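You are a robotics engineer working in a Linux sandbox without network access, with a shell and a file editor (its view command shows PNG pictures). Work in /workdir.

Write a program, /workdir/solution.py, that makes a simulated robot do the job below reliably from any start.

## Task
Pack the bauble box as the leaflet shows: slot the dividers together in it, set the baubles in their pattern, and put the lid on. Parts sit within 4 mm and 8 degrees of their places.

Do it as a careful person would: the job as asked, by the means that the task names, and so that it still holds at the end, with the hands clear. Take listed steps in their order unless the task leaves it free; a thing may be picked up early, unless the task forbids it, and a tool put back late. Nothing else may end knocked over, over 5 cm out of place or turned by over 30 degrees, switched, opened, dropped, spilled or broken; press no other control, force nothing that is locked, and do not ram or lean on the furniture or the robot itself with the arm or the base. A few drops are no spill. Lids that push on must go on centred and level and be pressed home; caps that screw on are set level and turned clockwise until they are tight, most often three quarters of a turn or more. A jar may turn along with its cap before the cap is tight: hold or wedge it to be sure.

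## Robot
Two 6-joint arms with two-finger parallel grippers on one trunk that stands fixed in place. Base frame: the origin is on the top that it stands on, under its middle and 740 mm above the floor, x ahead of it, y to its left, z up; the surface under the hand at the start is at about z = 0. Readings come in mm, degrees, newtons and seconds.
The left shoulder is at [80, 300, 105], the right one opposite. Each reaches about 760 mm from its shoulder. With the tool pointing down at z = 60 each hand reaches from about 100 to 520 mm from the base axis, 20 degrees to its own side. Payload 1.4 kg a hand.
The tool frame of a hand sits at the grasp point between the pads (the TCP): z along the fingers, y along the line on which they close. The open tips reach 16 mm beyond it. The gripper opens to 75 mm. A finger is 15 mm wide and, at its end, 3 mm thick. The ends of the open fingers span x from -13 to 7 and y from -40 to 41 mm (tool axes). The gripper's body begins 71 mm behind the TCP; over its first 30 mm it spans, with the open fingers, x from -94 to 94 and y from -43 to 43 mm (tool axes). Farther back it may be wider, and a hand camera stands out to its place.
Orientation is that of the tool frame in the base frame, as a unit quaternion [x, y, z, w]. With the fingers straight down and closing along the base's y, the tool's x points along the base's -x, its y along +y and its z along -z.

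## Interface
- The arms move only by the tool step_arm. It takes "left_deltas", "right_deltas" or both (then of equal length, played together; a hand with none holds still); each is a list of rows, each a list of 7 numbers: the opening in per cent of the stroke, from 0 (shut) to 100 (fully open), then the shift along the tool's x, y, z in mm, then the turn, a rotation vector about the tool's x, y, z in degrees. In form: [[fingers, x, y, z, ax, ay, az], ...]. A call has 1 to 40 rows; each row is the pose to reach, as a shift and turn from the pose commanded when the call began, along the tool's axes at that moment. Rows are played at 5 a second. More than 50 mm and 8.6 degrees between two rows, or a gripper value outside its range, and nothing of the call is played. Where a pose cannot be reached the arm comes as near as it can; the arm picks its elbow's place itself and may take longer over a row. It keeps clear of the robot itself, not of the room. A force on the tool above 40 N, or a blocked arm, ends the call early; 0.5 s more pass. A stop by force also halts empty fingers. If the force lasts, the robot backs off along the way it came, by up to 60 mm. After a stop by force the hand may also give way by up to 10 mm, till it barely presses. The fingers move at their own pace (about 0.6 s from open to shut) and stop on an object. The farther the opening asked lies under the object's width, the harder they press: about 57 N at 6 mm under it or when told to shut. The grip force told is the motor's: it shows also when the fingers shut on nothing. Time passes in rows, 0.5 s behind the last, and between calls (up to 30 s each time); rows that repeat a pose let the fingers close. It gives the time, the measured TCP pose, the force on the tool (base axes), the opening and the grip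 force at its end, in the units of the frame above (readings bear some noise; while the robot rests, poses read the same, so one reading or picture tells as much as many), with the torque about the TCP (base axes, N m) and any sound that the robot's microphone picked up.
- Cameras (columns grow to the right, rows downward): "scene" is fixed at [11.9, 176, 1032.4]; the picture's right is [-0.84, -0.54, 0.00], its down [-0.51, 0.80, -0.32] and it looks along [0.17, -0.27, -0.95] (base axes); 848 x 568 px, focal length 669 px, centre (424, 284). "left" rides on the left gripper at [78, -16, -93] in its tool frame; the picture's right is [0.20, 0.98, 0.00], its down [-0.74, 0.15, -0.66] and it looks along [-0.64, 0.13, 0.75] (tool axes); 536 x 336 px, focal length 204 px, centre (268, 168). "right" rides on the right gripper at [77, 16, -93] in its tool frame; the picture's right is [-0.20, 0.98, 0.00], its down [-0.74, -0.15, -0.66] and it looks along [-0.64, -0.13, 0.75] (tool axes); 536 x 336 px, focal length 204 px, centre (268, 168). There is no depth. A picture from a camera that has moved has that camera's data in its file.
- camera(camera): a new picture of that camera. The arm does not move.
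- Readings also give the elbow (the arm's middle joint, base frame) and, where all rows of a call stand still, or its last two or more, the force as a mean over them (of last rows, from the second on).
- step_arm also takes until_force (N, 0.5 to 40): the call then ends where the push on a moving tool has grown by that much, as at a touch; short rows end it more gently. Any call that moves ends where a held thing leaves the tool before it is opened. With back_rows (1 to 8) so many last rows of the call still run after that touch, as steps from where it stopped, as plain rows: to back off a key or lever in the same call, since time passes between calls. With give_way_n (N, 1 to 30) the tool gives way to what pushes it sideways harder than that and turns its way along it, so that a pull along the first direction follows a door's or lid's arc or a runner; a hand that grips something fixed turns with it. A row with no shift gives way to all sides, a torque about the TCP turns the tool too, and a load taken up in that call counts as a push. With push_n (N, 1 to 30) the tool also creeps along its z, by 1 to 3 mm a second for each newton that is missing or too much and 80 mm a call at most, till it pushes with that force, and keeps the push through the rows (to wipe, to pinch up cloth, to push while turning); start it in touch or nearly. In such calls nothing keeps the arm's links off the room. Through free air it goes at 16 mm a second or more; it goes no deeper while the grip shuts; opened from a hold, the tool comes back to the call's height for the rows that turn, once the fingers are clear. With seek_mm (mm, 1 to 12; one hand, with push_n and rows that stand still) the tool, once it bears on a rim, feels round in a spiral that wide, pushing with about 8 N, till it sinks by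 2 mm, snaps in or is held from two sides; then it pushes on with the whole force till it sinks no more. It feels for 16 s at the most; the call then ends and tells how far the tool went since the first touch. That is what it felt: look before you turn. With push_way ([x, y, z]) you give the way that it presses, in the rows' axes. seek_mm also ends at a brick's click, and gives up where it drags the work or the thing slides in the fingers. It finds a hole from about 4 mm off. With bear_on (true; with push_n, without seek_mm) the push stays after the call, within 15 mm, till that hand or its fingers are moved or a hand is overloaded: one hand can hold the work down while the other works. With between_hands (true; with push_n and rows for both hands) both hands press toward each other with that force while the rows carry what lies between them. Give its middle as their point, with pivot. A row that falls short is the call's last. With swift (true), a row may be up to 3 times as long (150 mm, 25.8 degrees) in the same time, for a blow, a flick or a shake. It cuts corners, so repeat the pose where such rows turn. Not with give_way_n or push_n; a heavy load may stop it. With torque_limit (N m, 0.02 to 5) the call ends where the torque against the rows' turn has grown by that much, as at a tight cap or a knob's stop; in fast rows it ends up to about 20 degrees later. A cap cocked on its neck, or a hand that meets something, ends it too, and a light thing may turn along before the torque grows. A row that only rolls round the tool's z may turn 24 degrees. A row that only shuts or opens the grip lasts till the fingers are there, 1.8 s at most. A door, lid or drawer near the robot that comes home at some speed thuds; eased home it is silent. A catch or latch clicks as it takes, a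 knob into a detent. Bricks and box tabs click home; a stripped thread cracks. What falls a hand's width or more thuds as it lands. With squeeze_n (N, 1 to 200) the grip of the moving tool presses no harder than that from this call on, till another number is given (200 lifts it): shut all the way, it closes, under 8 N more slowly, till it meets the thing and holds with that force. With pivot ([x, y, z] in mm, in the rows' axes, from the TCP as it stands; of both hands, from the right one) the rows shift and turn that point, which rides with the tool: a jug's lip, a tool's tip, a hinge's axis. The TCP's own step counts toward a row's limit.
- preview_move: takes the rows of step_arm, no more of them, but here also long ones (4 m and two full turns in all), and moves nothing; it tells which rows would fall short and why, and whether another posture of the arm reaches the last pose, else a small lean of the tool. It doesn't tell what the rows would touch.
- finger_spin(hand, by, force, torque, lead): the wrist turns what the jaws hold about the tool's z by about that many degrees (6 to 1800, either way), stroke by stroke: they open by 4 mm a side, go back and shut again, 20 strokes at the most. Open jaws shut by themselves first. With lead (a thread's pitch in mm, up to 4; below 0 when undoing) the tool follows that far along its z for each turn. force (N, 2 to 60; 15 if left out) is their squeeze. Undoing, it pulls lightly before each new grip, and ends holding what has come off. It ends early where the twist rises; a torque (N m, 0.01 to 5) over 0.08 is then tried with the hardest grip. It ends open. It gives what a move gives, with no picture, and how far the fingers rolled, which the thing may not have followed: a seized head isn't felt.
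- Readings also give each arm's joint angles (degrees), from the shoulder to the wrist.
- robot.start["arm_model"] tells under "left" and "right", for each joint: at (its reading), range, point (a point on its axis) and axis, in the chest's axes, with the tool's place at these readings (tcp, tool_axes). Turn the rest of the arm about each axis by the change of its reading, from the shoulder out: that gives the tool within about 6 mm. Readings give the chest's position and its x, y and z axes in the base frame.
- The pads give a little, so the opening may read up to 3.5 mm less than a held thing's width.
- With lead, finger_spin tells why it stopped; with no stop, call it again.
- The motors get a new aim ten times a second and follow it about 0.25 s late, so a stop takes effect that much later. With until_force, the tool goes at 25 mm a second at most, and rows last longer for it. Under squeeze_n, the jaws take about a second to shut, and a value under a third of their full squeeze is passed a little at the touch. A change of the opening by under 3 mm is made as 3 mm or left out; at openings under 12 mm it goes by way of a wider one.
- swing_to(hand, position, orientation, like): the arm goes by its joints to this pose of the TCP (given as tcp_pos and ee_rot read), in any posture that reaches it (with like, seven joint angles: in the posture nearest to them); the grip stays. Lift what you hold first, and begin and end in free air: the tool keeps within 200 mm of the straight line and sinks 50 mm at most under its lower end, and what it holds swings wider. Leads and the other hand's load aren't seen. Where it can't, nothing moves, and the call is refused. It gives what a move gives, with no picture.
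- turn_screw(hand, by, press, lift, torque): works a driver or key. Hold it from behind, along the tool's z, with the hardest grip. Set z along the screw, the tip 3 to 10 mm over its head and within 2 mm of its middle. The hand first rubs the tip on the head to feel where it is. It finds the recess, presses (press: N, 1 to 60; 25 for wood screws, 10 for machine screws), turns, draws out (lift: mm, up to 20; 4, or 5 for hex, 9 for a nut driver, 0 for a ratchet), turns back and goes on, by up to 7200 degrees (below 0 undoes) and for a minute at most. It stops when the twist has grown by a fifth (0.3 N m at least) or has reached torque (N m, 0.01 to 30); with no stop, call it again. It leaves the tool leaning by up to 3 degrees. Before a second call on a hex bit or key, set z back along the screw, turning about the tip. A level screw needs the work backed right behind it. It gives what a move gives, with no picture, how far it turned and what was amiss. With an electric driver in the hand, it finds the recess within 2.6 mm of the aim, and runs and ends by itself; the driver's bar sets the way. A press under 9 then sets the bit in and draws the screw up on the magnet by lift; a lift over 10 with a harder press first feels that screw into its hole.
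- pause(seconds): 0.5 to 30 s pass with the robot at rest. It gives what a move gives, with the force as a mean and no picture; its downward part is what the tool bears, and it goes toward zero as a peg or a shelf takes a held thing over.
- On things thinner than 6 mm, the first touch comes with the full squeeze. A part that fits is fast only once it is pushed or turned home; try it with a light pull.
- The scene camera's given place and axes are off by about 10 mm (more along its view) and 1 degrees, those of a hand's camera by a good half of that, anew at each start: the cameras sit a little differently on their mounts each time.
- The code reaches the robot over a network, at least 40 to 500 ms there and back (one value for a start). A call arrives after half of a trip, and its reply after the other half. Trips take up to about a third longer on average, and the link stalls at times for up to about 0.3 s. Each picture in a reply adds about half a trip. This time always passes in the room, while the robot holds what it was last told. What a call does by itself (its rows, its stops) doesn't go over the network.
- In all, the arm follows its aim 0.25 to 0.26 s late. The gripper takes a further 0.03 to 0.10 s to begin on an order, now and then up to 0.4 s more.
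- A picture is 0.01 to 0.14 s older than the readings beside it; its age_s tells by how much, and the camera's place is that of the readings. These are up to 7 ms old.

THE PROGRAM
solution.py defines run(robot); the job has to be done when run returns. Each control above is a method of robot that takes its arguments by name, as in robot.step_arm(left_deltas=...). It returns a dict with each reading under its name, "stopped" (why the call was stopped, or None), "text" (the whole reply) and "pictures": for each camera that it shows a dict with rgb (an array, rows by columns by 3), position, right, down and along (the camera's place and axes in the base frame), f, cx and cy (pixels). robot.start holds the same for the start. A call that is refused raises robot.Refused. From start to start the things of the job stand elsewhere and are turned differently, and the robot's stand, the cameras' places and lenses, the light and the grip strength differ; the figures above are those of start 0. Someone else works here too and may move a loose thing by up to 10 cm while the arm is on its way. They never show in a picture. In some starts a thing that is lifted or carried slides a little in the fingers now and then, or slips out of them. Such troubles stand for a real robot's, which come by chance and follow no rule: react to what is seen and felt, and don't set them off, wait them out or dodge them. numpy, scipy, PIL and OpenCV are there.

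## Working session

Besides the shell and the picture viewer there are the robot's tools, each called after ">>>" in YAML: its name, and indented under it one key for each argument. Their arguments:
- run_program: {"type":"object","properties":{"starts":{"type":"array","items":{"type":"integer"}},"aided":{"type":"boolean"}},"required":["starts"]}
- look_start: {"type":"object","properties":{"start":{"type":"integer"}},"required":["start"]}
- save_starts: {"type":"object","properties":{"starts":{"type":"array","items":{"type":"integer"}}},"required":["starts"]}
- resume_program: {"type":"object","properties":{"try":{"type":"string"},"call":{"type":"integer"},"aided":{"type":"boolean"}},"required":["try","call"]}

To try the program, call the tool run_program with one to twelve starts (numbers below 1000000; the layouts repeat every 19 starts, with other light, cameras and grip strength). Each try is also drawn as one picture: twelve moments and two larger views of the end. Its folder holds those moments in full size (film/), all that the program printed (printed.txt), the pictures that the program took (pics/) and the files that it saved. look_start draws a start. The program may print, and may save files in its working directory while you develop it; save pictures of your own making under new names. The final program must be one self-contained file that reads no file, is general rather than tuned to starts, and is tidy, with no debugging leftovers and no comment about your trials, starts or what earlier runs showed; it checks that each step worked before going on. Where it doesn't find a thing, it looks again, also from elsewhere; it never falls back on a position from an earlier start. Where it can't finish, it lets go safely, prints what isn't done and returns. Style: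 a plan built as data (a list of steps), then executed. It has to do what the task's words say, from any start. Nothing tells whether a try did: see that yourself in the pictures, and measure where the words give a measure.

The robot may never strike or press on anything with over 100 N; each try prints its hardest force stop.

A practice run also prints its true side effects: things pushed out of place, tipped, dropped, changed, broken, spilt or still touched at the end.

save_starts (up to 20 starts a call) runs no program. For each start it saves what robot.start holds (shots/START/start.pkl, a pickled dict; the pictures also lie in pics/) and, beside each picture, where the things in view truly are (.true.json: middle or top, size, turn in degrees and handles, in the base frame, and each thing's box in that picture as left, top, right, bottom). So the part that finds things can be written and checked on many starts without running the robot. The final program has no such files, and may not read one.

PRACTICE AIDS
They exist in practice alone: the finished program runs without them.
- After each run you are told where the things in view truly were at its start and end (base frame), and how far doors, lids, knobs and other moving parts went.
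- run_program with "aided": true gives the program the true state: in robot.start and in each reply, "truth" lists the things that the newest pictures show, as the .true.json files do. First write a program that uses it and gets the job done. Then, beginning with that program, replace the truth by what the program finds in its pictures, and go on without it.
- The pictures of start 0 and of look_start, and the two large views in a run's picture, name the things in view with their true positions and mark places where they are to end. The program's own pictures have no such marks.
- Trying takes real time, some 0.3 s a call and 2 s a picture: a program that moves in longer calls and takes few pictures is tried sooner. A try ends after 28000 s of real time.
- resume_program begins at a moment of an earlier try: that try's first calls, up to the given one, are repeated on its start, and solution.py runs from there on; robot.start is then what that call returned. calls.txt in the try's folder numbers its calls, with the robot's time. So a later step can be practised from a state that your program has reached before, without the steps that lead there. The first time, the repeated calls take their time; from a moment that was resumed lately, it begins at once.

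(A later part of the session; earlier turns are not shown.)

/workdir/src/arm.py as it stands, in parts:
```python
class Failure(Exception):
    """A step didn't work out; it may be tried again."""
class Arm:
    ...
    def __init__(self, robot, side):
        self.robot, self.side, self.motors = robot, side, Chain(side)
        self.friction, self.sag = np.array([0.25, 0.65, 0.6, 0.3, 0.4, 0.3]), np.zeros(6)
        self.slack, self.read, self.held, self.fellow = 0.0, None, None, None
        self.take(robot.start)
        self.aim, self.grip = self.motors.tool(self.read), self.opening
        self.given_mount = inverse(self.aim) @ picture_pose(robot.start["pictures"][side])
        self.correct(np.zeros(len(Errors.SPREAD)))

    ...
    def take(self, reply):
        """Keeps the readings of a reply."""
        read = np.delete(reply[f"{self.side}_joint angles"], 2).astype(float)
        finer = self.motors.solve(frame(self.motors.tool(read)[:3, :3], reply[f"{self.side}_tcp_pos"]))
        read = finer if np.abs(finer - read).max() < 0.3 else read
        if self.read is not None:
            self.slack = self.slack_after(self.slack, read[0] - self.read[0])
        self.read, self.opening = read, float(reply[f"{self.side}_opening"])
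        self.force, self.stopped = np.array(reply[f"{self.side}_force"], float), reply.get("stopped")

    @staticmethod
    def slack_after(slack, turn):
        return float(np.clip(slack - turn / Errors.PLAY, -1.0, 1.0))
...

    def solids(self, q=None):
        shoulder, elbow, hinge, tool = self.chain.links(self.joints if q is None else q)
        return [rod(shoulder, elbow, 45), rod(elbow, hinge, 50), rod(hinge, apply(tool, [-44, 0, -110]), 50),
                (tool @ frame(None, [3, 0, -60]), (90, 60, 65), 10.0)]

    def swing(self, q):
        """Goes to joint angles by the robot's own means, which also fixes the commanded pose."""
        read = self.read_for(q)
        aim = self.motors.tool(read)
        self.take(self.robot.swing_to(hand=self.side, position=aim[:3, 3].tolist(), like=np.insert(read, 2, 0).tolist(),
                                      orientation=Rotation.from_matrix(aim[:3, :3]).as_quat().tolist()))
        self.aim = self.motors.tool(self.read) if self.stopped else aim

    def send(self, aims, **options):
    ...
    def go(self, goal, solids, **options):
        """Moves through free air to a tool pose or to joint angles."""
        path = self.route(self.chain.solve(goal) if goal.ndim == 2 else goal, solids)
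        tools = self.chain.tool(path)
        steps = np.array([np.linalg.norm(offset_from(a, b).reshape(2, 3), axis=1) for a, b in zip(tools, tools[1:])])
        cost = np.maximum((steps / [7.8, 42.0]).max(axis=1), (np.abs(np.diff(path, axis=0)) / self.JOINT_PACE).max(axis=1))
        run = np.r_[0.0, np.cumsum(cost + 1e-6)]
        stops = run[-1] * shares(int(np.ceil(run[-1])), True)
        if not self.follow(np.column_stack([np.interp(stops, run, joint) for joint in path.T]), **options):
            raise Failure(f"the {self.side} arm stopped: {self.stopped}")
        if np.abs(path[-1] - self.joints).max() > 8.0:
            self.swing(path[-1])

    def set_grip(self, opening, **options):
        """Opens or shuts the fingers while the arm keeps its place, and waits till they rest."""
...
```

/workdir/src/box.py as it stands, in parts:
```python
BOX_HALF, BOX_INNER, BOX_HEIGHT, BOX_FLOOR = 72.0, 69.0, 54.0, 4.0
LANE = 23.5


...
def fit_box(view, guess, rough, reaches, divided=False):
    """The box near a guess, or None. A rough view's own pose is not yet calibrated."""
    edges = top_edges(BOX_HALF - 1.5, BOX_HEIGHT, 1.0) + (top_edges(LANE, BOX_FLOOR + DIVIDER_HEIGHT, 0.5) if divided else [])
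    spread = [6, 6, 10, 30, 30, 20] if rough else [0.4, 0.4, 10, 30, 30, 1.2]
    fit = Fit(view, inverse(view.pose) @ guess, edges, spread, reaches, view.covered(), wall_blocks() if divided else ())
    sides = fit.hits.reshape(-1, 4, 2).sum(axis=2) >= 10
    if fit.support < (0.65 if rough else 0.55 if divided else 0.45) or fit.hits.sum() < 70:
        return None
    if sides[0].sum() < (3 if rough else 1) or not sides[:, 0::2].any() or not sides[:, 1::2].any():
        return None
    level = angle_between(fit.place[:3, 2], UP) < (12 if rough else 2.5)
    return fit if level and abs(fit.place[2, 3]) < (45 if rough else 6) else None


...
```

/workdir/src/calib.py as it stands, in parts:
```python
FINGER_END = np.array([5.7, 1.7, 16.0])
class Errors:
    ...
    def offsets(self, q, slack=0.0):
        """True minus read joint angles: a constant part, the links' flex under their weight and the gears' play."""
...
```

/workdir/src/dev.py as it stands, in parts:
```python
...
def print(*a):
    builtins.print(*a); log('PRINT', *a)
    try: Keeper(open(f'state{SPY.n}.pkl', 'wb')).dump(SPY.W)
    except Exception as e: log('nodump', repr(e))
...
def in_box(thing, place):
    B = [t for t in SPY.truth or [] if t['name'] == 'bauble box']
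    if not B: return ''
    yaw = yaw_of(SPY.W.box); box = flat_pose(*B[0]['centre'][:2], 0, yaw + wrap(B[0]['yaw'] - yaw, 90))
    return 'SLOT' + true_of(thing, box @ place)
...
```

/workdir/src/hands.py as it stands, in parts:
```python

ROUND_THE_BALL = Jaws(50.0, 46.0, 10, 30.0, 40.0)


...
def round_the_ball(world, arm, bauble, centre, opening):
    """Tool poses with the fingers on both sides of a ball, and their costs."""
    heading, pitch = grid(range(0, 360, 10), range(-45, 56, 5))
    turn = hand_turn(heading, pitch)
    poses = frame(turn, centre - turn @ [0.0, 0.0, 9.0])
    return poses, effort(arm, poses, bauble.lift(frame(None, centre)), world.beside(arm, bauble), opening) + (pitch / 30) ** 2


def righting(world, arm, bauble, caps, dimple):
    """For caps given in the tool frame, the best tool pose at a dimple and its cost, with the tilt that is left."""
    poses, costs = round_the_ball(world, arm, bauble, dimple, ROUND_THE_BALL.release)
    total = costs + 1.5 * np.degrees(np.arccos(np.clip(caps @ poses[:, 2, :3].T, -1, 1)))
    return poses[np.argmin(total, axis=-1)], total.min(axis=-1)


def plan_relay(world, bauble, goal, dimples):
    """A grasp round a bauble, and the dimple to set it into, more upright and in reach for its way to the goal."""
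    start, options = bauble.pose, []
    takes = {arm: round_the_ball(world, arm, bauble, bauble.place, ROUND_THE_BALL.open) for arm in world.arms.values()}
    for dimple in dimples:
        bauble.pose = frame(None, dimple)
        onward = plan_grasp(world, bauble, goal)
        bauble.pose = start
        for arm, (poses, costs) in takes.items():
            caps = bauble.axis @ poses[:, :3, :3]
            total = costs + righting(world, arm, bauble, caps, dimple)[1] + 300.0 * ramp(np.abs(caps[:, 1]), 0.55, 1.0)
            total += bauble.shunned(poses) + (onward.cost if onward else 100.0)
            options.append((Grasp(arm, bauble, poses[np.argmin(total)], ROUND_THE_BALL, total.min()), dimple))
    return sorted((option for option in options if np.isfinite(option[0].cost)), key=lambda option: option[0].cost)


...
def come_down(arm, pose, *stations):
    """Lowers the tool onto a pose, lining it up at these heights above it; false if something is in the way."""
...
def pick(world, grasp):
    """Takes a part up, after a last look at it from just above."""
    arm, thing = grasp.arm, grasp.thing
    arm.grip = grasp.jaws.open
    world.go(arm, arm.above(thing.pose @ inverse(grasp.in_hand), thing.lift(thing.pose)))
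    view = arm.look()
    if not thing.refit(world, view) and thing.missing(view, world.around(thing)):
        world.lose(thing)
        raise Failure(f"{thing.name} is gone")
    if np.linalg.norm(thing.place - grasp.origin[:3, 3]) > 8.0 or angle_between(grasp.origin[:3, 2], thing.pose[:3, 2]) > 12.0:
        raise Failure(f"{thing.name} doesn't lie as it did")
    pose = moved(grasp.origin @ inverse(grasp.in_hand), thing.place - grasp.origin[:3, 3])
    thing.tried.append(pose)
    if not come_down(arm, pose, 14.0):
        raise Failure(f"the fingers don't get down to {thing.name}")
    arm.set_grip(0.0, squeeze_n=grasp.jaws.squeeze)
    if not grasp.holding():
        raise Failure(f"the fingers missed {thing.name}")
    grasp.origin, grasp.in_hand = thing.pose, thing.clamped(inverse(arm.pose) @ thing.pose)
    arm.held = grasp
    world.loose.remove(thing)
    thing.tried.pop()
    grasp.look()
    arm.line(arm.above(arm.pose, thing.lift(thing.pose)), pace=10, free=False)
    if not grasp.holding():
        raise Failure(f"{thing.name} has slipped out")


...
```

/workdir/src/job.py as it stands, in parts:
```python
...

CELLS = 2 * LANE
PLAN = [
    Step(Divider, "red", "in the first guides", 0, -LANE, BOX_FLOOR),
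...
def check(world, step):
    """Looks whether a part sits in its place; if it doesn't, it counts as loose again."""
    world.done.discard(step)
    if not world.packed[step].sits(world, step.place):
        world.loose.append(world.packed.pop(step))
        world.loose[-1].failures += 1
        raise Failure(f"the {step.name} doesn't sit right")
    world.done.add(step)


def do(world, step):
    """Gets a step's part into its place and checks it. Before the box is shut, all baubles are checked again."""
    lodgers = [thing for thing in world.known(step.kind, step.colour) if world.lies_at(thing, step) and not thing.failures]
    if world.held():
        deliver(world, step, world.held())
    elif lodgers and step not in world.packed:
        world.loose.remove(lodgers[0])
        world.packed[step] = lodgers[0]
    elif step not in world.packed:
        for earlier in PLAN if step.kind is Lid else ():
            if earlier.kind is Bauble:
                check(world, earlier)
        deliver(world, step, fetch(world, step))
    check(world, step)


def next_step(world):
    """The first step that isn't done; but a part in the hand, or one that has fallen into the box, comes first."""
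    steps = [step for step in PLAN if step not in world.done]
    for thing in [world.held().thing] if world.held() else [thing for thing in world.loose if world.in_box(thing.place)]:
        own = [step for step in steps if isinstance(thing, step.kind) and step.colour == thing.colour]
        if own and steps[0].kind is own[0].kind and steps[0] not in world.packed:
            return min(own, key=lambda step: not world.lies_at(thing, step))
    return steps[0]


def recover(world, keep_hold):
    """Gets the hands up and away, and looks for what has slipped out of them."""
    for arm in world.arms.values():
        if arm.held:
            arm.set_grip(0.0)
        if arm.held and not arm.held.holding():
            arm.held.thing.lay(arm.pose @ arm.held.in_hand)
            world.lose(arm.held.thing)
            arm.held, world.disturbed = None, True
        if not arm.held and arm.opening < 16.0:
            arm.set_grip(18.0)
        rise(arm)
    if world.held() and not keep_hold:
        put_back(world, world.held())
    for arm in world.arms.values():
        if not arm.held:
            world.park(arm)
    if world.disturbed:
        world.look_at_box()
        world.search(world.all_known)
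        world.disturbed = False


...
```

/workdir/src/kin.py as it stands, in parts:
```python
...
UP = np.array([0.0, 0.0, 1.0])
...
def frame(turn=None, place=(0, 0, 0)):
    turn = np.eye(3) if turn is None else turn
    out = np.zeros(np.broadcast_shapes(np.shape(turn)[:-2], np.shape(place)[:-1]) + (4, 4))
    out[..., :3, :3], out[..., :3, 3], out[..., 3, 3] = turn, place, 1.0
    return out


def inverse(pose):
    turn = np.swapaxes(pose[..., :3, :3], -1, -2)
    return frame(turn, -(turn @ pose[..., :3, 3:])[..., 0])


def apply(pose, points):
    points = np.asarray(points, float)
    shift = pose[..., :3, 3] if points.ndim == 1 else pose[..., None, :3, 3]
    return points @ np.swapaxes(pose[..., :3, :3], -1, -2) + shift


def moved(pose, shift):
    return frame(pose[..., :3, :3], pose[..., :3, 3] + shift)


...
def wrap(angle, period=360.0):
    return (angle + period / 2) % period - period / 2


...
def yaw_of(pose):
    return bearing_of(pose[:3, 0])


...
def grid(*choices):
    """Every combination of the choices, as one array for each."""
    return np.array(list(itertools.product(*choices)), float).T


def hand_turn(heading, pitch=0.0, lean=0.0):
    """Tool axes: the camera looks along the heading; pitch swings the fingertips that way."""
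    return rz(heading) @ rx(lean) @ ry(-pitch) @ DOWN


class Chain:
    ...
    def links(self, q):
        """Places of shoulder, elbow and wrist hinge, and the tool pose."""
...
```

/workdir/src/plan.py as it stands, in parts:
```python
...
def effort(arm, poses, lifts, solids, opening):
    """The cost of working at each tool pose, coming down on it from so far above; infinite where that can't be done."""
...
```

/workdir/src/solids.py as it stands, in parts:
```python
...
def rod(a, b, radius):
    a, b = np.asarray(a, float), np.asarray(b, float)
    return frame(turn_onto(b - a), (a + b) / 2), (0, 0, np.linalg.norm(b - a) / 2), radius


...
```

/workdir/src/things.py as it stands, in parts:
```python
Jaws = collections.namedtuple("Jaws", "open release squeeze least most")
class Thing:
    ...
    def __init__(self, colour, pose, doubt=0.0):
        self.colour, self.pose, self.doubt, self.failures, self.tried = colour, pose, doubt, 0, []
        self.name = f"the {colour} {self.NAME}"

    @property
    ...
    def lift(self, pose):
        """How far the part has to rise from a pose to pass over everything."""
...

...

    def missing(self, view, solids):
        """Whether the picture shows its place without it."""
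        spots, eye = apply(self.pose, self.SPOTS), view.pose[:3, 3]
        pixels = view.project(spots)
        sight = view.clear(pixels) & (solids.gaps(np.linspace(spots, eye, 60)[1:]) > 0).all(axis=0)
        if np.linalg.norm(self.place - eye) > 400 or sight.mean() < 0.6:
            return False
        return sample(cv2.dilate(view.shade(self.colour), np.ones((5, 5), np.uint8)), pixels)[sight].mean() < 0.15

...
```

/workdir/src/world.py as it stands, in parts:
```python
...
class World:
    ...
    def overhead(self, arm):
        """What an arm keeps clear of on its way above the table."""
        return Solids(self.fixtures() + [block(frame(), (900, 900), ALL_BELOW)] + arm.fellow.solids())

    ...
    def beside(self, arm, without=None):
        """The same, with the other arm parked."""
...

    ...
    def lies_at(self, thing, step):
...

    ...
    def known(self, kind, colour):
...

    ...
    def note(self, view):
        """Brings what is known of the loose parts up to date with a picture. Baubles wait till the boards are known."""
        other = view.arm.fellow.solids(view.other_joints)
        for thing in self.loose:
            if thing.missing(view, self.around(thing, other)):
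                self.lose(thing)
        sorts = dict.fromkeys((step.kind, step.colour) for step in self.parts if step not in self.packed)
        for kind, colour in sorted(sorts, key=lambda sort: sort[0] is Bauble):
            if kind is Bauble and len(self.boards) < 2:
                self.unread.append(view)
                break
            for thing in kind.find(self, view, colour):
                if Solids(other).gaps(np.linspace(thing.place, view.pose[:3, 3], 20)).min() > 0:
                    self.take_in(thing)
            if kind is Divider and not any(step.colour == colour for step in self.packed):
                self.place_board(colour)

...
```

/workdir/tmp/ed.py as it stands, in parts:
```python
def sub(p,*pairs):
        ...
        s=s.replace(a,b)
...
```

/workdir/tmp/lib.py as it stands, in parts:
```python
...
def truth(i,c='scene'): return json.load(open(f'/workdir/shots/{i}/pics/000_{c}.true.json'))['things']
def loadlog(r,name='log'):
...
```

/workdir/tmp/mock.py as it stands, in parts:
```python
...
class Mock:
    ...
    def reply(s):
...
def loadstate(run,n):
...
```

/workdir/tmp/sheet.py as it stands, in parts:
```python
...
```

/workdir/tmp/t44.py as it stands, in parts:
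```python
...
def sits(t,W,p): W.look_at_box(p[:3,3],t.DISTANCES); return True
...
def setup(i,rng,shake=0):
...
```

```bash
cd /workdir/tmp && cat > e1.py <<'E'
from ed import sub
sub('box.py','[0.4, 0.4, 10, 30, 30, 1.2]','[0.2, 0.2, 10, 30, 30, 0.6]')
sub('arm.py',
'''self.slack, self.read, self.held, self.fellow = 0.0, None, None, None''',
'''self.slack, self.read, self.held, self.fellow, self.adrift = 0.0, None, None, None, False''',
'''        self.force, self.stopped = np.array(reply[f"{self.side}_force"], float), reply.get("stopped")
''',
'''        self.force, self.stopped = np.array(reply[f"{self.side}_force"], float), reply.get("stopped")
        if f"{self.side} hand out of reach" in reply.get("text", ""):
            self.stopped = self.stopped or "out of reach"
''',
'''        self.aim, self.grip = self.motors.tool(self.read), self.opening
''','''        self.aim, self.grip = self.motors.tool(self.read), min(self.opening, 75.0)
''',
'''    def solids(self, q=None):
        shoulder, elbow, hinge, tool = self.chain.links(self.joints if q is None else q)
        return [rod(shoulder, elbow, 45), rod(elbow, hinge, 50), rod(hinge, apply(tool, [-44, 0, -110]), 50),
                (tool @ frame(None, [3, 0, -60]), (90, 60, 65), 10.0)]
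''',
'''    def solids(self, q, berth=45.0):
        """The arm's links and its hand, with a berth around them."""
        shoulder, elbow, hinge, tool = self.chain.links(q)
        joints = [shoulder, elbow, hinge, apply(tool, [-44, 0, -110])]
        return ([rod(a, b, 48.0 + berth) for a, b in zip(joints, joints[1:])]
                + [(tool @ frame(None, [3, 0, -60]), (90, 60, 65), 10.0 + berth)])
''',
'''        self.aim = self.motors.tool(self.read) if self.stopped else aim
''','''        self.aim, self.adrift = self.motors.tool(self.read) if self.stopped else aim, bool(self.stopped)
''',
'''                self.aim = self.motors.tool(self.read)
                return False''','''                self.aim, self.adrift = self.motors.tool(self.read), True
                return False''',
'''        if np.abs(path[-1] - self.joints).max() > 8.0:''','''        if self.adrift or np.abs(path[-1] - self.joints).max() > 5.0:''')
sub('world.py','+ arm.fellow.solids())','+ arm.fellow.solids(arm.fellow.joints))',
'view.arm.fellow.solids(view.other_joints)','view.arm.fellow.solids(view.other_joints, 0.0)')
sub('job.py','''        if not arm.held and arm.opening < 16.0:
            arm.set_grip(18.0)
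''','''        if not arm.held and arm.grip == 0.0:
            arm.set_grip(max(arm.opening + 6.0, 18.0))
''')
E
python3 e1.py; cat t44.py mock.py | head -150; cat > t75.py <<'E'
from lib import *
out=[]
for run in [2219,2220,2225,2227,2232,2234,2235,2236,2237,2102,2103,2104,2105]:
    M=loadlog(run,'moves')
    print(run, len(M), sum(m[1]=='swing_to' for m in M), {m[4].get('stopped') for m in M})
E
python3 t75.py
```

```text
"""whole job on the kinematic mock, perception replaced by truth"""
from mock import *
import time, builtins
import lib
G=lib.__dict__
class DV:
    def hide(s,p): pass
def look(arm):
    v=DV(); v.pose,v.tool,v.arm=arm.pose@arm.mount,arm.pose,arm; arm.robot.t+=.3; arm.robot.pics+=1; return v
Arm.look=look; World.note=lambda W,v:None; World.see_box=lambda W,v,**k:W.box; World.see_cells=lambda *a:None; World.see_table=lambda *a:None
Grasp.holding=lambda g:True; World.box_stays=lambda *a:True
for K in (Divider,Bauble,Lid):
    K.in_hand=lambda t,v,g:g; K.refit=lambda *a:True
def bref(t,W,v):
    tl=t.tilt; tl=min((0,29,61,90,119),key=lambda x:abs(x-tl)) if tl>7 else 0
    t.pose=frame(turn_onto(rz(bearing_of(t.axis))@ry(tl)@UP),t.place); t.n=getattr(t,'n',0)+1; return True
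Bauble.refit=bref; Bauble.sure=lambda t:t.tilt<1 or t.n%2==0
def sits(t,W,p): W.look_at_box(p[:3,3],t.DISTANCES); return True
for K in (Divider,Bauble,Lid): K.sits=sits
G['empty_dimple']=lambda v,d:d
OUT=[]
_pick=G['pick']
def pk(W,g):
    OUT.append(f"{'~' if g.jaws is ROUND_THE_BALL else ''}{g.thing.colour[0]}{g.arm.side[0].upper()}{g.cost:.0f}"); _pick(W,g)
G['pick']=pk; G['print']=lambda *a:OUT.append('\n     <'+' '.join(map(str,a))+'>')
def setup(i,rng,shake=0):
    r=Mock(i); r.pics=0; W=World(r,PLAN); seen={}
    J=float(os.environ.get('J4',0))
    if J:
        for a in W.arms.values():
            v=np.zeros(19); v[3]=J; v[14]=4.3*J; v[4]=rng.normal()*2.5; v[5]=rng.normal()*2.5; v[15]=rng.normal()*5; a.correct(v)
    for t in truth(i)+truth(i,'left')+truth(i,'right'): seen[(t['name'],tuple(t['centre']))]=t
    for (n,c),t in seen.items():
        c=np.array(c,float)
        if n=='bauble box': W.box=flat_pose(c[0],c[1],0,t['yaw'])
        if 'divider' in n: W.loose.append(Divider(n.split()[0],flat_pose(c[0],c[1],6,t['yaw'])))
        if n=='window lid': W.loose.append(Lid('pink',flat_pose(c[0],c[1],16,t['yaw'])))
        if n.endswith('bauble'):
            ax=rz(rng.random()*360)@ry(t['tilt'])@UP
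            W.loose.append(Bauble(n.split()[0],frame(turn_onto(ax),c-3*ax),1))
    W.place_board('red'); W.place_board('green'); W.left_edge=max(580,W.boards['red'][1,3]+200 if 'red' in W.boards else 0)
    if shake:
        for _ in range(50):
            b=moved(W.box,rz(rng.random()*360)@[rng.uniform(60,100),0,0]); old=W.box; W.box=frame(None,[3000,0,0])
            pts=apply(b,grid(*[np.linspace(-72,72,9)]*2,(10,)).T); ok=W.around().gaps(pts).min()>3; W.box=b if ok else old
            if ok: break
    return W
if __name__=='__main__':
  rng=np.random.default_rng(int(sys.argv[2]) if len(sys.argv)>2 else 0)
  for i in eval(sys.argv[1]):
    W=setup(i,rng,len(sys.argv)>3); OUT.clear(); t0=time.time()
    for step in PLAN:
        if W.wanted(step.kind,step.colour)>len(W.known(step.kind,step.colour)): OUT.append('?'); W.packed[step]=step.kind(step.colour,W.box@step.place,1.); W.done.add(step)
    work(W); leave(W)
    if len(W.done)<len(PLAN): OUT.append('FAILED')
    builtins.print(i,W.box[:2,3].round(),' '.join(OUT[:40]),f't {W.robot.t:.0f} pics {W.robot.pics} cpu {time.time()-t0:.0f}',flush=True)
"""kinematic stand-in: no pictures, exact joints"""
from lib import *
class Mock:
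    class Refused(Exception): pass
    def __init__(s,i):
        s.start=start(i); s.start['truth']=truth(i); s.t=0; s.ch={k:Chain(k) for k in('left','right')}
        s.T={k:s.ch[k].tool(np.delete(s.start[k+'_joint angles'],2)) for k in s.ch}; s.o={k:75. for k in s.ch}; s.q={k:s.ch[k].solve(s.T[k]) for k in s.ch}; s.F=np.array([0.25, 0.65, 0.6, 0.3, 0.4, 0.3])
    def reply(s):
        r=dict(t=s.t,stopped=None,text='')
        for k in s.ch: r.update({k+'_joint angles':np.insert(s.q[k],2,0),k+'_tcp_pos':s.ch[k].tool(s.q[k])[:3,3],k+'_opening':s.o[k],k+'_force':[0,0,0]})
        return r
    def swing_to(s,hand,position,orientation,like):
        s.T[hand]=frame(Rotation.from_quat(orientation).as_matrix(),position); s.q[hand]=s.ch[hand].solve(s.T[hand]); s.t+=1.5; return s.reply()
    def step_arm(s,**kw):
        for k in s.ch:
            rows=kw.get(k+'_deltas')
            if rows:
                assert len(rows)<=40
                P=[s.T[k]]+[s.T[k]@twist(np.r_[r[4:],r[1:4]]) for r in rows]
                for a,b in zip(P,P[1:]):
                    o=offset_from(a,b); assert np.linalg.norm(o[:3])<8.6 and np.linalg.norm(o[3:])<50,o
                for p in P[1:]:
                    a=s.ch[k].solve(p); s.q[k]=np.clip(s.q[k],a-s.F,a+s.F)
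                s.T[k]=P[-1]; s.o[k]=rows[-1][0]*.75; s.t+=.2*len(rows)+.7
        return s.reply()
    def camera(s,camera): s.t+=.3; return dict(pictures=s.start['pictures'],truth=s.start['truth'],text='')
def loadstate(run,n):
    import lib
    class U(pickle.Unpickler):
        def persistent_load(s,p):
            if p=='robot': return Mock(0)
            if p=='none': return None
            return lib.__dict__[p[2:]] if p[0]=='G' else PLAN[int(p[2:])]
    return U(open(glob.glob(f'/workdir/runs/{run:03d}_*/state{n}.pkl')[0],'rb')).load()
2219 282 2 {None}
2220 294 2 {None}
2225 341 2 {None, 'stopped in row 5 (left hand): the held thing left the tool; the commanded pose is now the measured one'}
2227 297 2 {None}
2232 295 2 {None}
2234 380 2 {None}
2235 295 2 {None}
2236 342 2 {None}
2237 368 2 {None}
2102 342 2 {None}
2103 346 2 {None}
2104 351 2 {None}
2105 350 2 {None}
```

```bash
cd /workdir/tmp && cat > e2.py <<'E'
from ed import sub
sub('hands.py',
'''ROUND_THE_BALL = Jaws(50.0, 46.0, 10, 30.0, 40.0)
''','''ROUND_THE_BALL, IN_A_CELL = Jaws(50.0, 46.0, 10, 30.0, 44.0), Jaws(34.0, 38.0, 10, 24.0, 44.0)
''',
'''def righting(''','''def in_its_cell(world, arm, bauble):
    """Tool poses with the fingertips down in a cell, on the shoulders of its ball, and their costs."""
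    heading, pitch = grid(yaw_of(world.box) + np.arange(0, 360, 90), (5, 10, 15, 20))
    turn, astray = hand_turn(heading, pitch), world.box[:3, :2] @ wrap(apply(inverse(world.box), bauble.place)[:2], CELLS)
    across = turn[..., 1] @ astray
    poses = frame(turn, bauble.place - across[:, None] * turn[..., 1] + 5.0 * UP - turn @ (FINGER_END * UP))
    return poses, effort(arm, poses, bauble.lift(bauble.pose), world.beside(arm, bauble), 16.0) + 2.0 * np.abs(across)


def righting(''',
'''    start, options = bauble.pose, []
    takes = {arm: round_the_ball(world, arm, bauble, bauble.place, ROUND_THE_BALL.open) for arm in world.arms.values()}
''','''    start, options, jaws = bauble.pose, [], IN_A_CELL if world.in_box(bauble.place) else ROUND_THE_BALL
    takes = {arm: in_its_cell(world, arm, bauble) if jaws is IN_A_CELL
             else round_the_ball(world, arm, bauble, bauble.place, jaws.open) for arm in world.arms.values()}
''',
'''poses[np.argmin(total)], ROUND_THE_BALL, total.min())''','''poses[np.argmin(total)], jaws, total.min())''',
'''    if not come_down(arm, pose, 14.0):
        raise Failure(f"the fingers don't get down to {thing.name}")
''','''    if grasp.jaws is IN_A_CELL:
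        come_down(arm, moved(pose, 5.0 * UP), 28.0)
        arm.set_grip(0.0, squeeze_n=3)
        arm.set_grip(grasp.jaws.open)
    if not come_down(arm, pose, *(() if grasp.jaws is IN_A_CELL else (14.0,))):
        raise Failure(f"the fingers don't get down to {thing.name}")
''')
sub('job.py','''CELLS = 2 * LANE
''','')
sub('box.py','''LANE = 23.5
''','''LANE, CELLS = 23.5, 47.0
''')
sub('job.py',
'''    """Looks whether a part sits in its place; if it doesn't, it counts as loose again."""
    world.done.discard(step)
    if not world.packed[step].sits(world, step.place):
        world.loose.append(world.packed.pop(step))
        world.loose[-1].failures += 1
        raise Failure(f"the {step.name} doesn't sit right")
''','''    """Looks whether a part sits in its place; if it doesn't, it counts as loose again, unless it is past helping."""
    world.done.discard(step)
    thing = world.packed[step]
    thing.askew = not thing.sits(world, step.place)
    if thing.askew and not thing.past_helping():
        world.loose.append(world.packed.pop(step))
        thing.failures += 1
        raise Failure(f"the {step.name} doesn't sit right")
''',
'''    lodgers = [thing for thing in world.known(step.kind, step.colour) if world.lies_at(thing, step) and not thing.failures]
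''','''    lodgers = [thing for thing in world.known(step.kind, step.colour)
               if world.lies_at(thing, step) and (thing.past_helping() or not thing.askew)]
''',
'''if step not in world.done]
    print(''','''if step not in world.done or world.packed[step].askew]
    print(''')
sub('things.py','''        self.name = f"the {colour} {self.NAME}"
''','''        self.name, self.askew = f"the {colour} {self.NAME}", False
''',
'''    def missing(self, view, solids):
        """Whether the picture shows its place without it."""''','''    def past_helping(self):
        return self.failures + len(self.tried) >= 5

    def missing(self, view, solids):
        """Whether the picture shows its place without it."""''')
E
python3 e2.py; grep -n FINGER_END ../src/*.py | head -3; cd .. && ./build.sh src/dev.py; cd tmp; J4=-8.5 timeout 550 python3 t44.py "[0,5,11,12,17]"
```

```text
../src/calib.py:3:FINGER_END = np.array([5.7, 1.7, 16.0])
../src/calib.py:84:            end = (FINGER_END + [0, arm.opening / 2, 0]) * [1, side, 1]
../src/hands.py:55:    poses = frame(turn, bauble.place - across[:, None] * turn[..., 1] + 5.0 * UP - turn @ (FINGER_END * UP))
2436 solution.py
0 [ 242. -104.] rL11 rL10 gR8 gR9 sR1 gR0 ~gR8 gR0 gR1 gR0 rR0 rR0 rR0 rR0 pL5 t 481 pics 88 cpu 6
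5 [352.  47.] rL8 rL8 gR12 gR15 
     <silver bauble in the middle: no hand can take the silver bauble to its place> 
     <silver bauble in the middle: no hand can take the silver bauble to its place> 
     <silver bauble in the middle: no hand can take the silver bauble to its place> 
     <silver bauble in the middle: no hand can take the silver bauble to its place> 
     <silver bauble in the middle: no hand can take the silver bauble to its place> 
     <silver bauble in the middle: no hand can take the silver bauble to its place> 
     <silver bauble in the middle: no hand can take the silver bauble to its place> 
     <silver bauble in the middle: no hand can take the silver bauble to its place> FAILED t 220 pics 40 cpu 6
11 [261.  35.] rL7 rL6 gR9 gR11 ~sR9 sR0 gR1 gR0 gR1 gR0 ~rR54 ~rR6 rR1 rR0 rR0 ~rR55 ~rR6 rR1 pL3 t 596 pics 110 cpu 15
12 [272. 119.] rL5 rL5 gR9 gR11 ~sR76 ~sR4 sL0 gL1 gL0 gL1 ~gR20 gR1 rL2 rL3 rR1 rR0 pL2 t 580 pics 99 cpu 10
17 [271. 139.] rL5 rL8 gR9 gR11 sL2 ~gL141 ~gR25 gR3 gL1 gL0 gR6 ~rR73 ~rR6 rL0 rL2 rR1 ~rR96 ~rL11 rL0 pL2 t 685 pics 115 cpu 17
```

```bash
cd /workdir/tmp && grep -h "pick None\|pick EXC" ../runs/021_start5/dev.txt ../runs/022_start31/dev.txt ../runs/022_start36/dev.txt | cut -c1-200 | head -70; python3 - <<'E'
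from lib import *
for i in range(19):
    seen={}
    for t in truth(i)+truth(i,'left')+truth(i,'right'): seen[(t['name'],tuple(t['centre']))]=t
    print(i,[(n[0],c[:2],t['tilt']) for (n,c),t in seen.items() if n.endswith('bauble') and np.hypot(c[0]-60,c[1]+300)<150])
E
```

```text
 116.3 #50 p18   pick None left the red divider cost 3 rel 5 open 1.5 [-1.9 19.6 86.8 74.7 95.1 86.6]
 157.5 #74 p23   pick None left the red divider cost 3 rel 0 open 1.5 [  5.5  31.5  70.4  79.6  90.  -85.8]
 197.0 #97 p28   pick None right the green divider cost 7 rel 15 open 1.5 [ 11.2  23.2  82.1  72.6  75.3 -78.3]
 237.3 #123 p33   pick None right the green divider cost 12 rel 25 open 1.5 [  6.1  35.1  65.7  77.8  65.2 -83.2]
 292.0 #157 p41   pick None right the silver bauble cost 168 rel 135 open 36.6 [-34.8 -10.9 126.2  77.4  87.8  15. ]
 336.2 #185 p47   pick None right the silver bauble cost 44 rel 71 open 36.9 [ 26.4  17.2 100.3  80.8  79.1  24.3]
 369.9 #207 p51   pick None right the silver bauble cost 4 rel 25 open 36.0 [ 40.4   9.  105.2  71.9  90.5  -9.7]
 411.9 #233 p56   pick None left the silver bauble cost 0 rel 21 open 7.8 [68.8 41.5 49.1 69.1 88.6 -0.7]
 448.9 #256 p61   pick None right the gold bauble cost 0 rel 26 open 7.8 [ 30.2  -9.7 116.8  47.8  89.9   0.2]
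 494.6 #285 p66   pick None left the gold bauble cost 1 rel 20 open 7.5 [77.1 47.3 38.8 73.9 88.  -2.2]
 531.9 #307 p71   pick None right the gold bauble cost 0 rel 15 open 8.1 [ 23.5 -19.2 122.   63.1  90.6   3.4]
 566.9 #329 p76   pick None right the gold bauble cost 0 rel 25 open 7.8 [  3.6  -4.3 112.   48.2  91.6   3.2]
 601.7 #351 p81   pick None right the red bauble cost 1 rel 21 open 7.8 [25.2  7.1 99.9 53.7 91.4  4.9]
 639.8 #377 p86   pick None right the red bauble cost 1 rel 15 open 8.1 [ 18.   -5.6 111.4  60.5  89.4  -2. ]
 673.0 #398 p91   pick None right the red bauble cost 0 rel 15 open 7.8 [14.8  7.4 98.8 60.1 91.2  4.6]
 707.2 #419 p96   pick None right the red bauble cost 1 rel 31 open 7.2 [  5.4 -24.1 127.8  45.9  92.6   4.2]
 747.3 #442 p101   pick None left the pink lid cost 2 rel 10 open 22.8 [  9.9 -12.4 112.6  71.5  89.4  -4.3]
  73.4 #33 p12   pick None left the red divider cost 2 rel 5 open 1.6 [-13.4  21.4  83.7  74.9  95.1  76.7]
 116.1 #61 p18   pick None left the red divider cost 3 rel 10 open 1.5 [ -9.6  32.1  67.5  79.9 100.2  80.7]
 157.6 #85 p24   pick None right the green divider cost 6 rel 10 open 1.6 [ 28.2  27.9  75.5  73.6  80.5 -61.3]
 197.3 #114 p30   pick None right the green divider cost 8 rel 15 open 1.6 [ 23.2  36.9  61.1  77.7  75.9 -66.1]
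 248.2 #144 p38   pick EXC left the silver bauble cost 105 rel 90 open 49.5 [ 85.2  47.4  54.7  63.1 116.5  62.4]
 281.3 #163 p42   pick None right the silver bauble cost 104 rel 107 open 36.7 [ 48.  -33.9 134.5  72.7  95.1  37.7]
 313.4 #185 p47   pick None right the silver bauble cost 6 rel 34 open 36.4 [ 56.9   7.6 113.7  78.7 105.7 -40.9]
 337.1 #197 p50   pick EXC left the silver bauble cost 0 rel 20 open 21.4 [63.5 17.6 92.3 50.1 90.7  3.7]
 355.2 #204 p52   pick EXC left the silver bauble cost 1 rel 15 open 21.4 [ 63.4  23.   84.7  59.   83.  -25.6]
 377.5 #215 p54   pick EXC left the silver bauble cost 1 rel 10 open 21.4 [62.8 28.  81.1 62.  93.4 22.6]
 399.1 #229 p57   pick None right the silver bauble cost 2 rel 20 open 8.2 [ 55.7  -3.9 110.1  55.1  90.9   5.4]
 435.4 #254 p61   pick EXC left the gold bauble cost 0 rel 15 open 21.4 [ 73.5  12.9 105.1  47.8  90.3   3.5]
 463.7 #269 p63   pick EXC left the gold bauble cost 1 rel 15 open 0.0 [ 73.3  13.3 104.3  50.5  82.8 -25.8]
 503.8 #293 p69   pick None right the gold bauble cost 22 rel 62 open 35.8 [ 46.2  11.6 105.1  71.4  70.7  64.7]
 539.4 #314 p72   pick EXC left the gold bauble cost 0 rel 15 open 22.0 [63.8 23.5 88.6 53.5 90.6  3.9]
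 566.0 #329 p74   pick EXC left the gold bauble cost 1 rel 15 open 0.0 [ 63.7  23.4  87.8  56.   82.9 -25.4]
 592.2 #344 p76   pick EXC left the gold bauble cost 1 rel 15 open 22.0 [64.1 24.  87.8 56.1 97.8 33.3]
 615.4 #360 p79   pick None right the gold bauble cost 2 rel 20 open 8.0 [ 55.1  -5.2 110.9  55.1  90.3   5.3]
 651.2 #385 p83   pick EXC left the gold bauble cost 1 rel 20 open 22.0 [55.9 25.1 87.1 48.2 88.2 -3.6]
 671.0 #397 p86   pick None right the gold bauble cost 1 rel 15 open 7.4 [46.1  9.5 95.5 61.6 90.5  6.1]
 706.5 #420 p90   pick EXC left the gold bauble cost 1 rel 20 open 0.0 [77.3 24.3 90.2 46.2 88.6 -2.3]
 729.2 #433 p93   pick None right the gold bauble cost 1 rel 15 open 7.4 [ 64.9 -20.  121.4  64.6  89.6   5. ]
 770.2 #460 p100   pick None right the gold bauble cost 17 rel 44 open 36.0 [ -3.3   5.6 115.9  20.8  67.4 -25. ]
 804.7 #480 p103   pick EXC left the gold bauble cost 0 rel 20 open 0.0 [63.9 18.3 95.8 47.1 90.9  3.8]
 834.9 #499 p106   pick None left the gold bauble cost 1 rel 15 open 7.9 [ 63.6  23.4  74.   70.3  82.9 -25.5]
 883.2 #536 p113   pick None left the gold bauble cost 0 rel 19 open 7.8 [ 30.6  -5.4 108.   59.2  90.1   0.5]
 924.0 #566 p119   pick EXC left the gold bauble cost 13 rel 25 open 0.0 [ 33.8 -23.2 145.5  19.   89.6 -18.4]
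 948.3 #584 p122   pick None left the gold bauble cost 0 rel 19 open 7.9 [ 30.7  -5.1 107.9  59.   90.1   0.6]
 985.0 #612 p127   pick None right the red bauble cost 1 rel 15 open 7.9 [39.5 19.5 83.7 63.2 88.9 -0.3]
1016.2 #635 p132   pick None right the red bauble cost 0 rel 15 open 7.5 [ 37.8   0.5 105.3  60.9  88.5  -2.2]
1046.2 #657 p137   pick None right the red bauble cost 2 rel 20 open 8.0 [31.7  6.2 99.9 55.4 89.9  1.7]
1082.4 #685 p142   pick None right the red bauble cost 4 rel 25 open 7.9 [ 26.  -17.8 122.   51.8  87.9  -3.5]
1147.8 #733 p156   pick None left the pink lid cost 1 rel 4 open 22.7 [-35.2   4.1  94.3  78.6  89.7  -7.2]
  84.3 #40 p13   pick None left the red divider cost 4 rel 10 open 1.6 [-11.9  29.1  73.8  77.2 100.1  80.9]
 121.3 #66 p19   pick None left the red divider cost 5 rel 10 open 1.6 [-10.8  35.7  64.3  77.4  80.5 -97.6]
 164.9 #93 p25   pick None right the green divider cost 8 rel 15 open 1.6 [ 24.9  28.1  74.2  71.9  76.4 -64.8]
 201.8 #121 p31   pick None right the green divider cost 9 rel 20 open 1.6 [ 21.2  39.4  56.6  76.9  71.2 -67.5]
 249.2 #153 p38   pick None left the silver bauble cost 2 rel 20 open 7.8 [73.8 41.1 50.  69.2 90.3  4. ]
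 279.7 #177 p43   pick None left the gold bauble cost 0 rel 20 open 7.8 [70.5  7.7 98.  54.4 89.1  0.8]
 306.0 #196 p48   pick None left the gold bauble cost 1 rel 21 open 7.8 [54.5 28.7 71.1 60.6 90.6  4.3]
 346.9 #221 p56   pick None left the gold bauble cost 47 rel 61 open 37.4 [ 22.1  32.4  82.2  34.7  49.2 -45.5]
 387.2 #249 p61   pick None right the gold bauble cost 6 rel 34 open 36.3 [39.3 23.8 84.3 72.6 89.6 49.1]
 419.3 #272 p65   pick None left the gold bauble cost 0 rel 20 open 7.4 [61.7 20.3 82.6 57.5 89.8  2. ]
 453.4 #295 p69   pick EXC left the gold bauble cost 6 rel 30 open 0.0 [ 76.7  47.9  56.3  46.8  77.4 -19.8]
 500.7 #319 p76   pick EXC right the gold bauble cost 435 rel 100 open 40.2 [ 45.1 -16.3 143.9  57.8  87.5  25.4]
0 [('s', (171.0, -332.0), 0), ('g', (131.0, -252.0), 0)]
1 [('g', (135.0, -190.0), 0)]
2 []
3 []
4 []
5 [('s', (135.0, -336.0), 119)]
6 []
7 [('s', (166.0, -232.0), 0)]
8 []
9 [('s', (132.0, -198.0), 0)]
10 []
11 [('s', (142.0, -327.0), 0), ('g', (156.0, -201.0), 0)]
12 [('s', (136.0, -201.0), 119)]
13 []
14 []
15 []
16 [('s', (116.0, -161.0), 0)]
17 [('g', (146.0, -232.0), 0)]
18 []
```

```bash
cd /workdir/tmp && cat > t76.py <<'E'
from t44 import *
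rng=np.random.default_rng(0)
for J in (0,-4,-8.5,4):
    os.environ['J4']=str(J)
    W=setup(5,rng); b=W.known(Bauble,'silver')[0]; W.loose=[b]; W.boards={}
    builtins.print('J4',J)
    for x in (100,115,125,135,150,170):
        row=[]
        for y in (-380,-360,-336,-300,-270,-250,-230,-200):
            b.pose=frame(None,[x,y,18.]); c=[]
            for arm in W.arms.values():
                k=round_the_ball(W,arm,b,b.place,50.)[1]; c.append(f'{np.isfinite(k).sum():3d}')
            row.append('/'.join(c))
        builtins.print(x,' '.join(row))
E
python3 t76.py; grep -h "known the silver\|inspect the silver" ../runs/021_start5/dev.txt | head -3; python3 - <<'E'
from mock import *
for run in (2219,2220,2225,2227,2229,2231,2232,2234,2235,2236,2237,2102,2103,2104,2105,2106,2107,2109,2111):
    f=sorted(glob.glob(f'/workdir/runs/{run}_l/state*.pkl'))
    if f:
        try: W=loadstate(run,int(f[0].split('state')[-1][:-4]))
        except Exception as e: continue
        print(run,*[np.round(a.errors.offsets(np.array([0,0,110,70,90,0.])),1) for a in W.arms.values()])
E
```

```text
J4 0
100   0/  0   0/  0   0/  0   0/  0   0/  0   0/  0   0/  0   0/  0
115   0/  2   0/  0   0/  0   0/  0   0/  0   0/  0   0/  0   5/ 41
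125   0/ 22   0/  4   0/  1   0/  1   0/ 14   0/ 23   0/ 30  13/ 81
135   0/ 54   0/ 23   0/ 17   0/ 20   0/ 29   0/ 42   1/ 58  27/156
150   0/148   0/ 98   0/ 60   0/ 46   0/ 57   3/ 81  10/124  38/214
170   0/242   0/174   0/139   0/116   0/132   5/158  23/199  50/305
J4 -4
100   0/  0   0/  0   0/  0   0/  0   0/  0   0/  0   0/  0   0/  0
115   0/  3   0/  0   0/  0   0/  0   0/  0   0/  0   0/  0  14/ 41
125   0/ 26   0/  5   0/  1   0/  2   0/ 18   0/ 28   0/ 38  25/ 82
135   0/ 61   0/ 35   0/ 19   0/ 21   0/ 33   6/ 45  15/ 63  45/176
150   0/141   0/104   0/ 72   0/ 48   0/ 70   9/ 96  26/132  50/260
170   0/253   0/188   0/144   0/124   5/148  16/184  30/256  89/299
J4 -8.5
100   0/  0   0/  0   0/  0   0/  0   0/  0   0/  0   0/  0   0/  0
115   0/  0   0/  0   0/  0   0/  0   0/  0   0/  0   0/  0  12/ 23
125   0/ 10   0/  0   0/  0   0/  0   0/  3   0/  9   0/ 18  23/ 47
135   0/ 36   0/ 11   0/  2   0/  3   0/  9   6/ 18  20/ 34  45/112
150   0/122   0/ 74   0/ 35   0/ 20   1/ 33  11/ 57  29/ 93  67/201
170   0/258   0/192   0/128   0/103   6/120  19/150  40/221 110/276
J4 4
100   0/  0   0/  0   0/  0   0/  0   0/  0   0/  0   0/  0   0/  0
115   0/  1   0/  0   0/  0   0/  0   0/  0   0/  0   0/  0   0/ 44
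125   0/ 21   0/  1   0/  0   0/  0   0/  4   0/ 22   0/ 34   2/ 82
135   0/ 49   0/ 12   0/  6   0/  6   0/ 20   0/ 39   0/ 66  15/160
150   0/146   0/ 91   0/ 52   0/ 36   0/ 47   0/ 73   1/114  25/221
170   0/240   0/166   0/121   0/ 96   0/117   3/145  11/193  40/317
  99.0 #40 p15 known the silver bauble [ 138.2 -334.9   18. ] | est-true [3.2 1.1 4. ] tilt 0/119
 272.4 #143 p38   inspect the silver bauble True [ 137.9 -335.3   18.3] | est-true [ 0.3  1.2 -0.2] tilt 119/119
 315.0 #171 p44   inspect the silver bauble True [ 227.2 -152.1   30.7] | est-true [-0.9  1.2 -0.6] tilt 96/98
2219 [-0.5  0.8  0.2 -1.8 -1.9  1.9] [-0.5  1.  -0.5 -0.6 -1.6  0.2]
2220 [-0.2  0.6  0.6  1.6 -1.  -0.4] [ 0.3  0.6  0.3 -1.4  1.   2.9]
2225 [ 0.4  0.4  0.4  2.3  1.7 -0.6] [ 0.1  0.5  1.   1.  -0.1  0.8]
2227 [ 0.   0.8  0.1  1.4  0.1 -2.5] [-0.7  0.9  0.5  1.7 -2.7  4.1]
2229 [-0.4  0.4 -0.1  1.2 -0.9  1.9] [-0.4  0.9  0.5  1.3 -1.9 -1.1]
2231 [ 0.3  0.4  0.1 -0.9  1.7  0.6] [ 0.1  1.   0.7  1.   0.1 -1.1]
2232 [ 0.3  0.7  0.2  0.   0.2 -1.8] [-0.3 -0.   0.6  0.7 -0.6 -3.6]
2234 [0.4 0.6 0.2 2.7 1.2 3.3] [-0.   0.7  0.3  4.2  0.1 -3.3]
2235 [ 0.5  0.7  0.7 -1.3  3.1  0.3] [ 0.3  0.6  0.3 -0.5  1.2  3.2]
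2236 [ 0.2  0.7  0.4 -5.3  1.1  7.4] [-0.1  0.4  0.5 -3.7 -0.1  0.2]
2237 [ 0.4  0.6  0.3 -2.5  0.8 -1.3] [ 0.1  0.4  0.7 -1.1  0.2  4.3]
2103 [-0.1  0.4 -0.1 -8.  -0.6  4.2] [-0.   0.   0.5 -0.5 -0.6 -0.8]
2104 [-0.3  1.   0.1 -0.5 -1.7  1.9] [ 0.3  0.9  0.3 -1.5  1.   0. ]
2105 [ 0.1  0.7  0.2  0.3  0.6 -1. ] [ 0.2  0.3  0.6 -4.5  0.6  1.5]
2106 [ 0.4  0.4  0.2  2.4  1.6 -1. ] [ 0.2  0.7  0.9  1.3 -0.2  0.9]
2107 [0.1 0.5 0.1 4.3 0.7 1. ] [-0.5  0.1  0.6  4.9 -1.4 -0.1]
2109 [-0.3  0.5  0.4  3.4 -1.8 -0.8] [ 0.1  0.9  0.1 -5.9 -0.3 -1.2]
```

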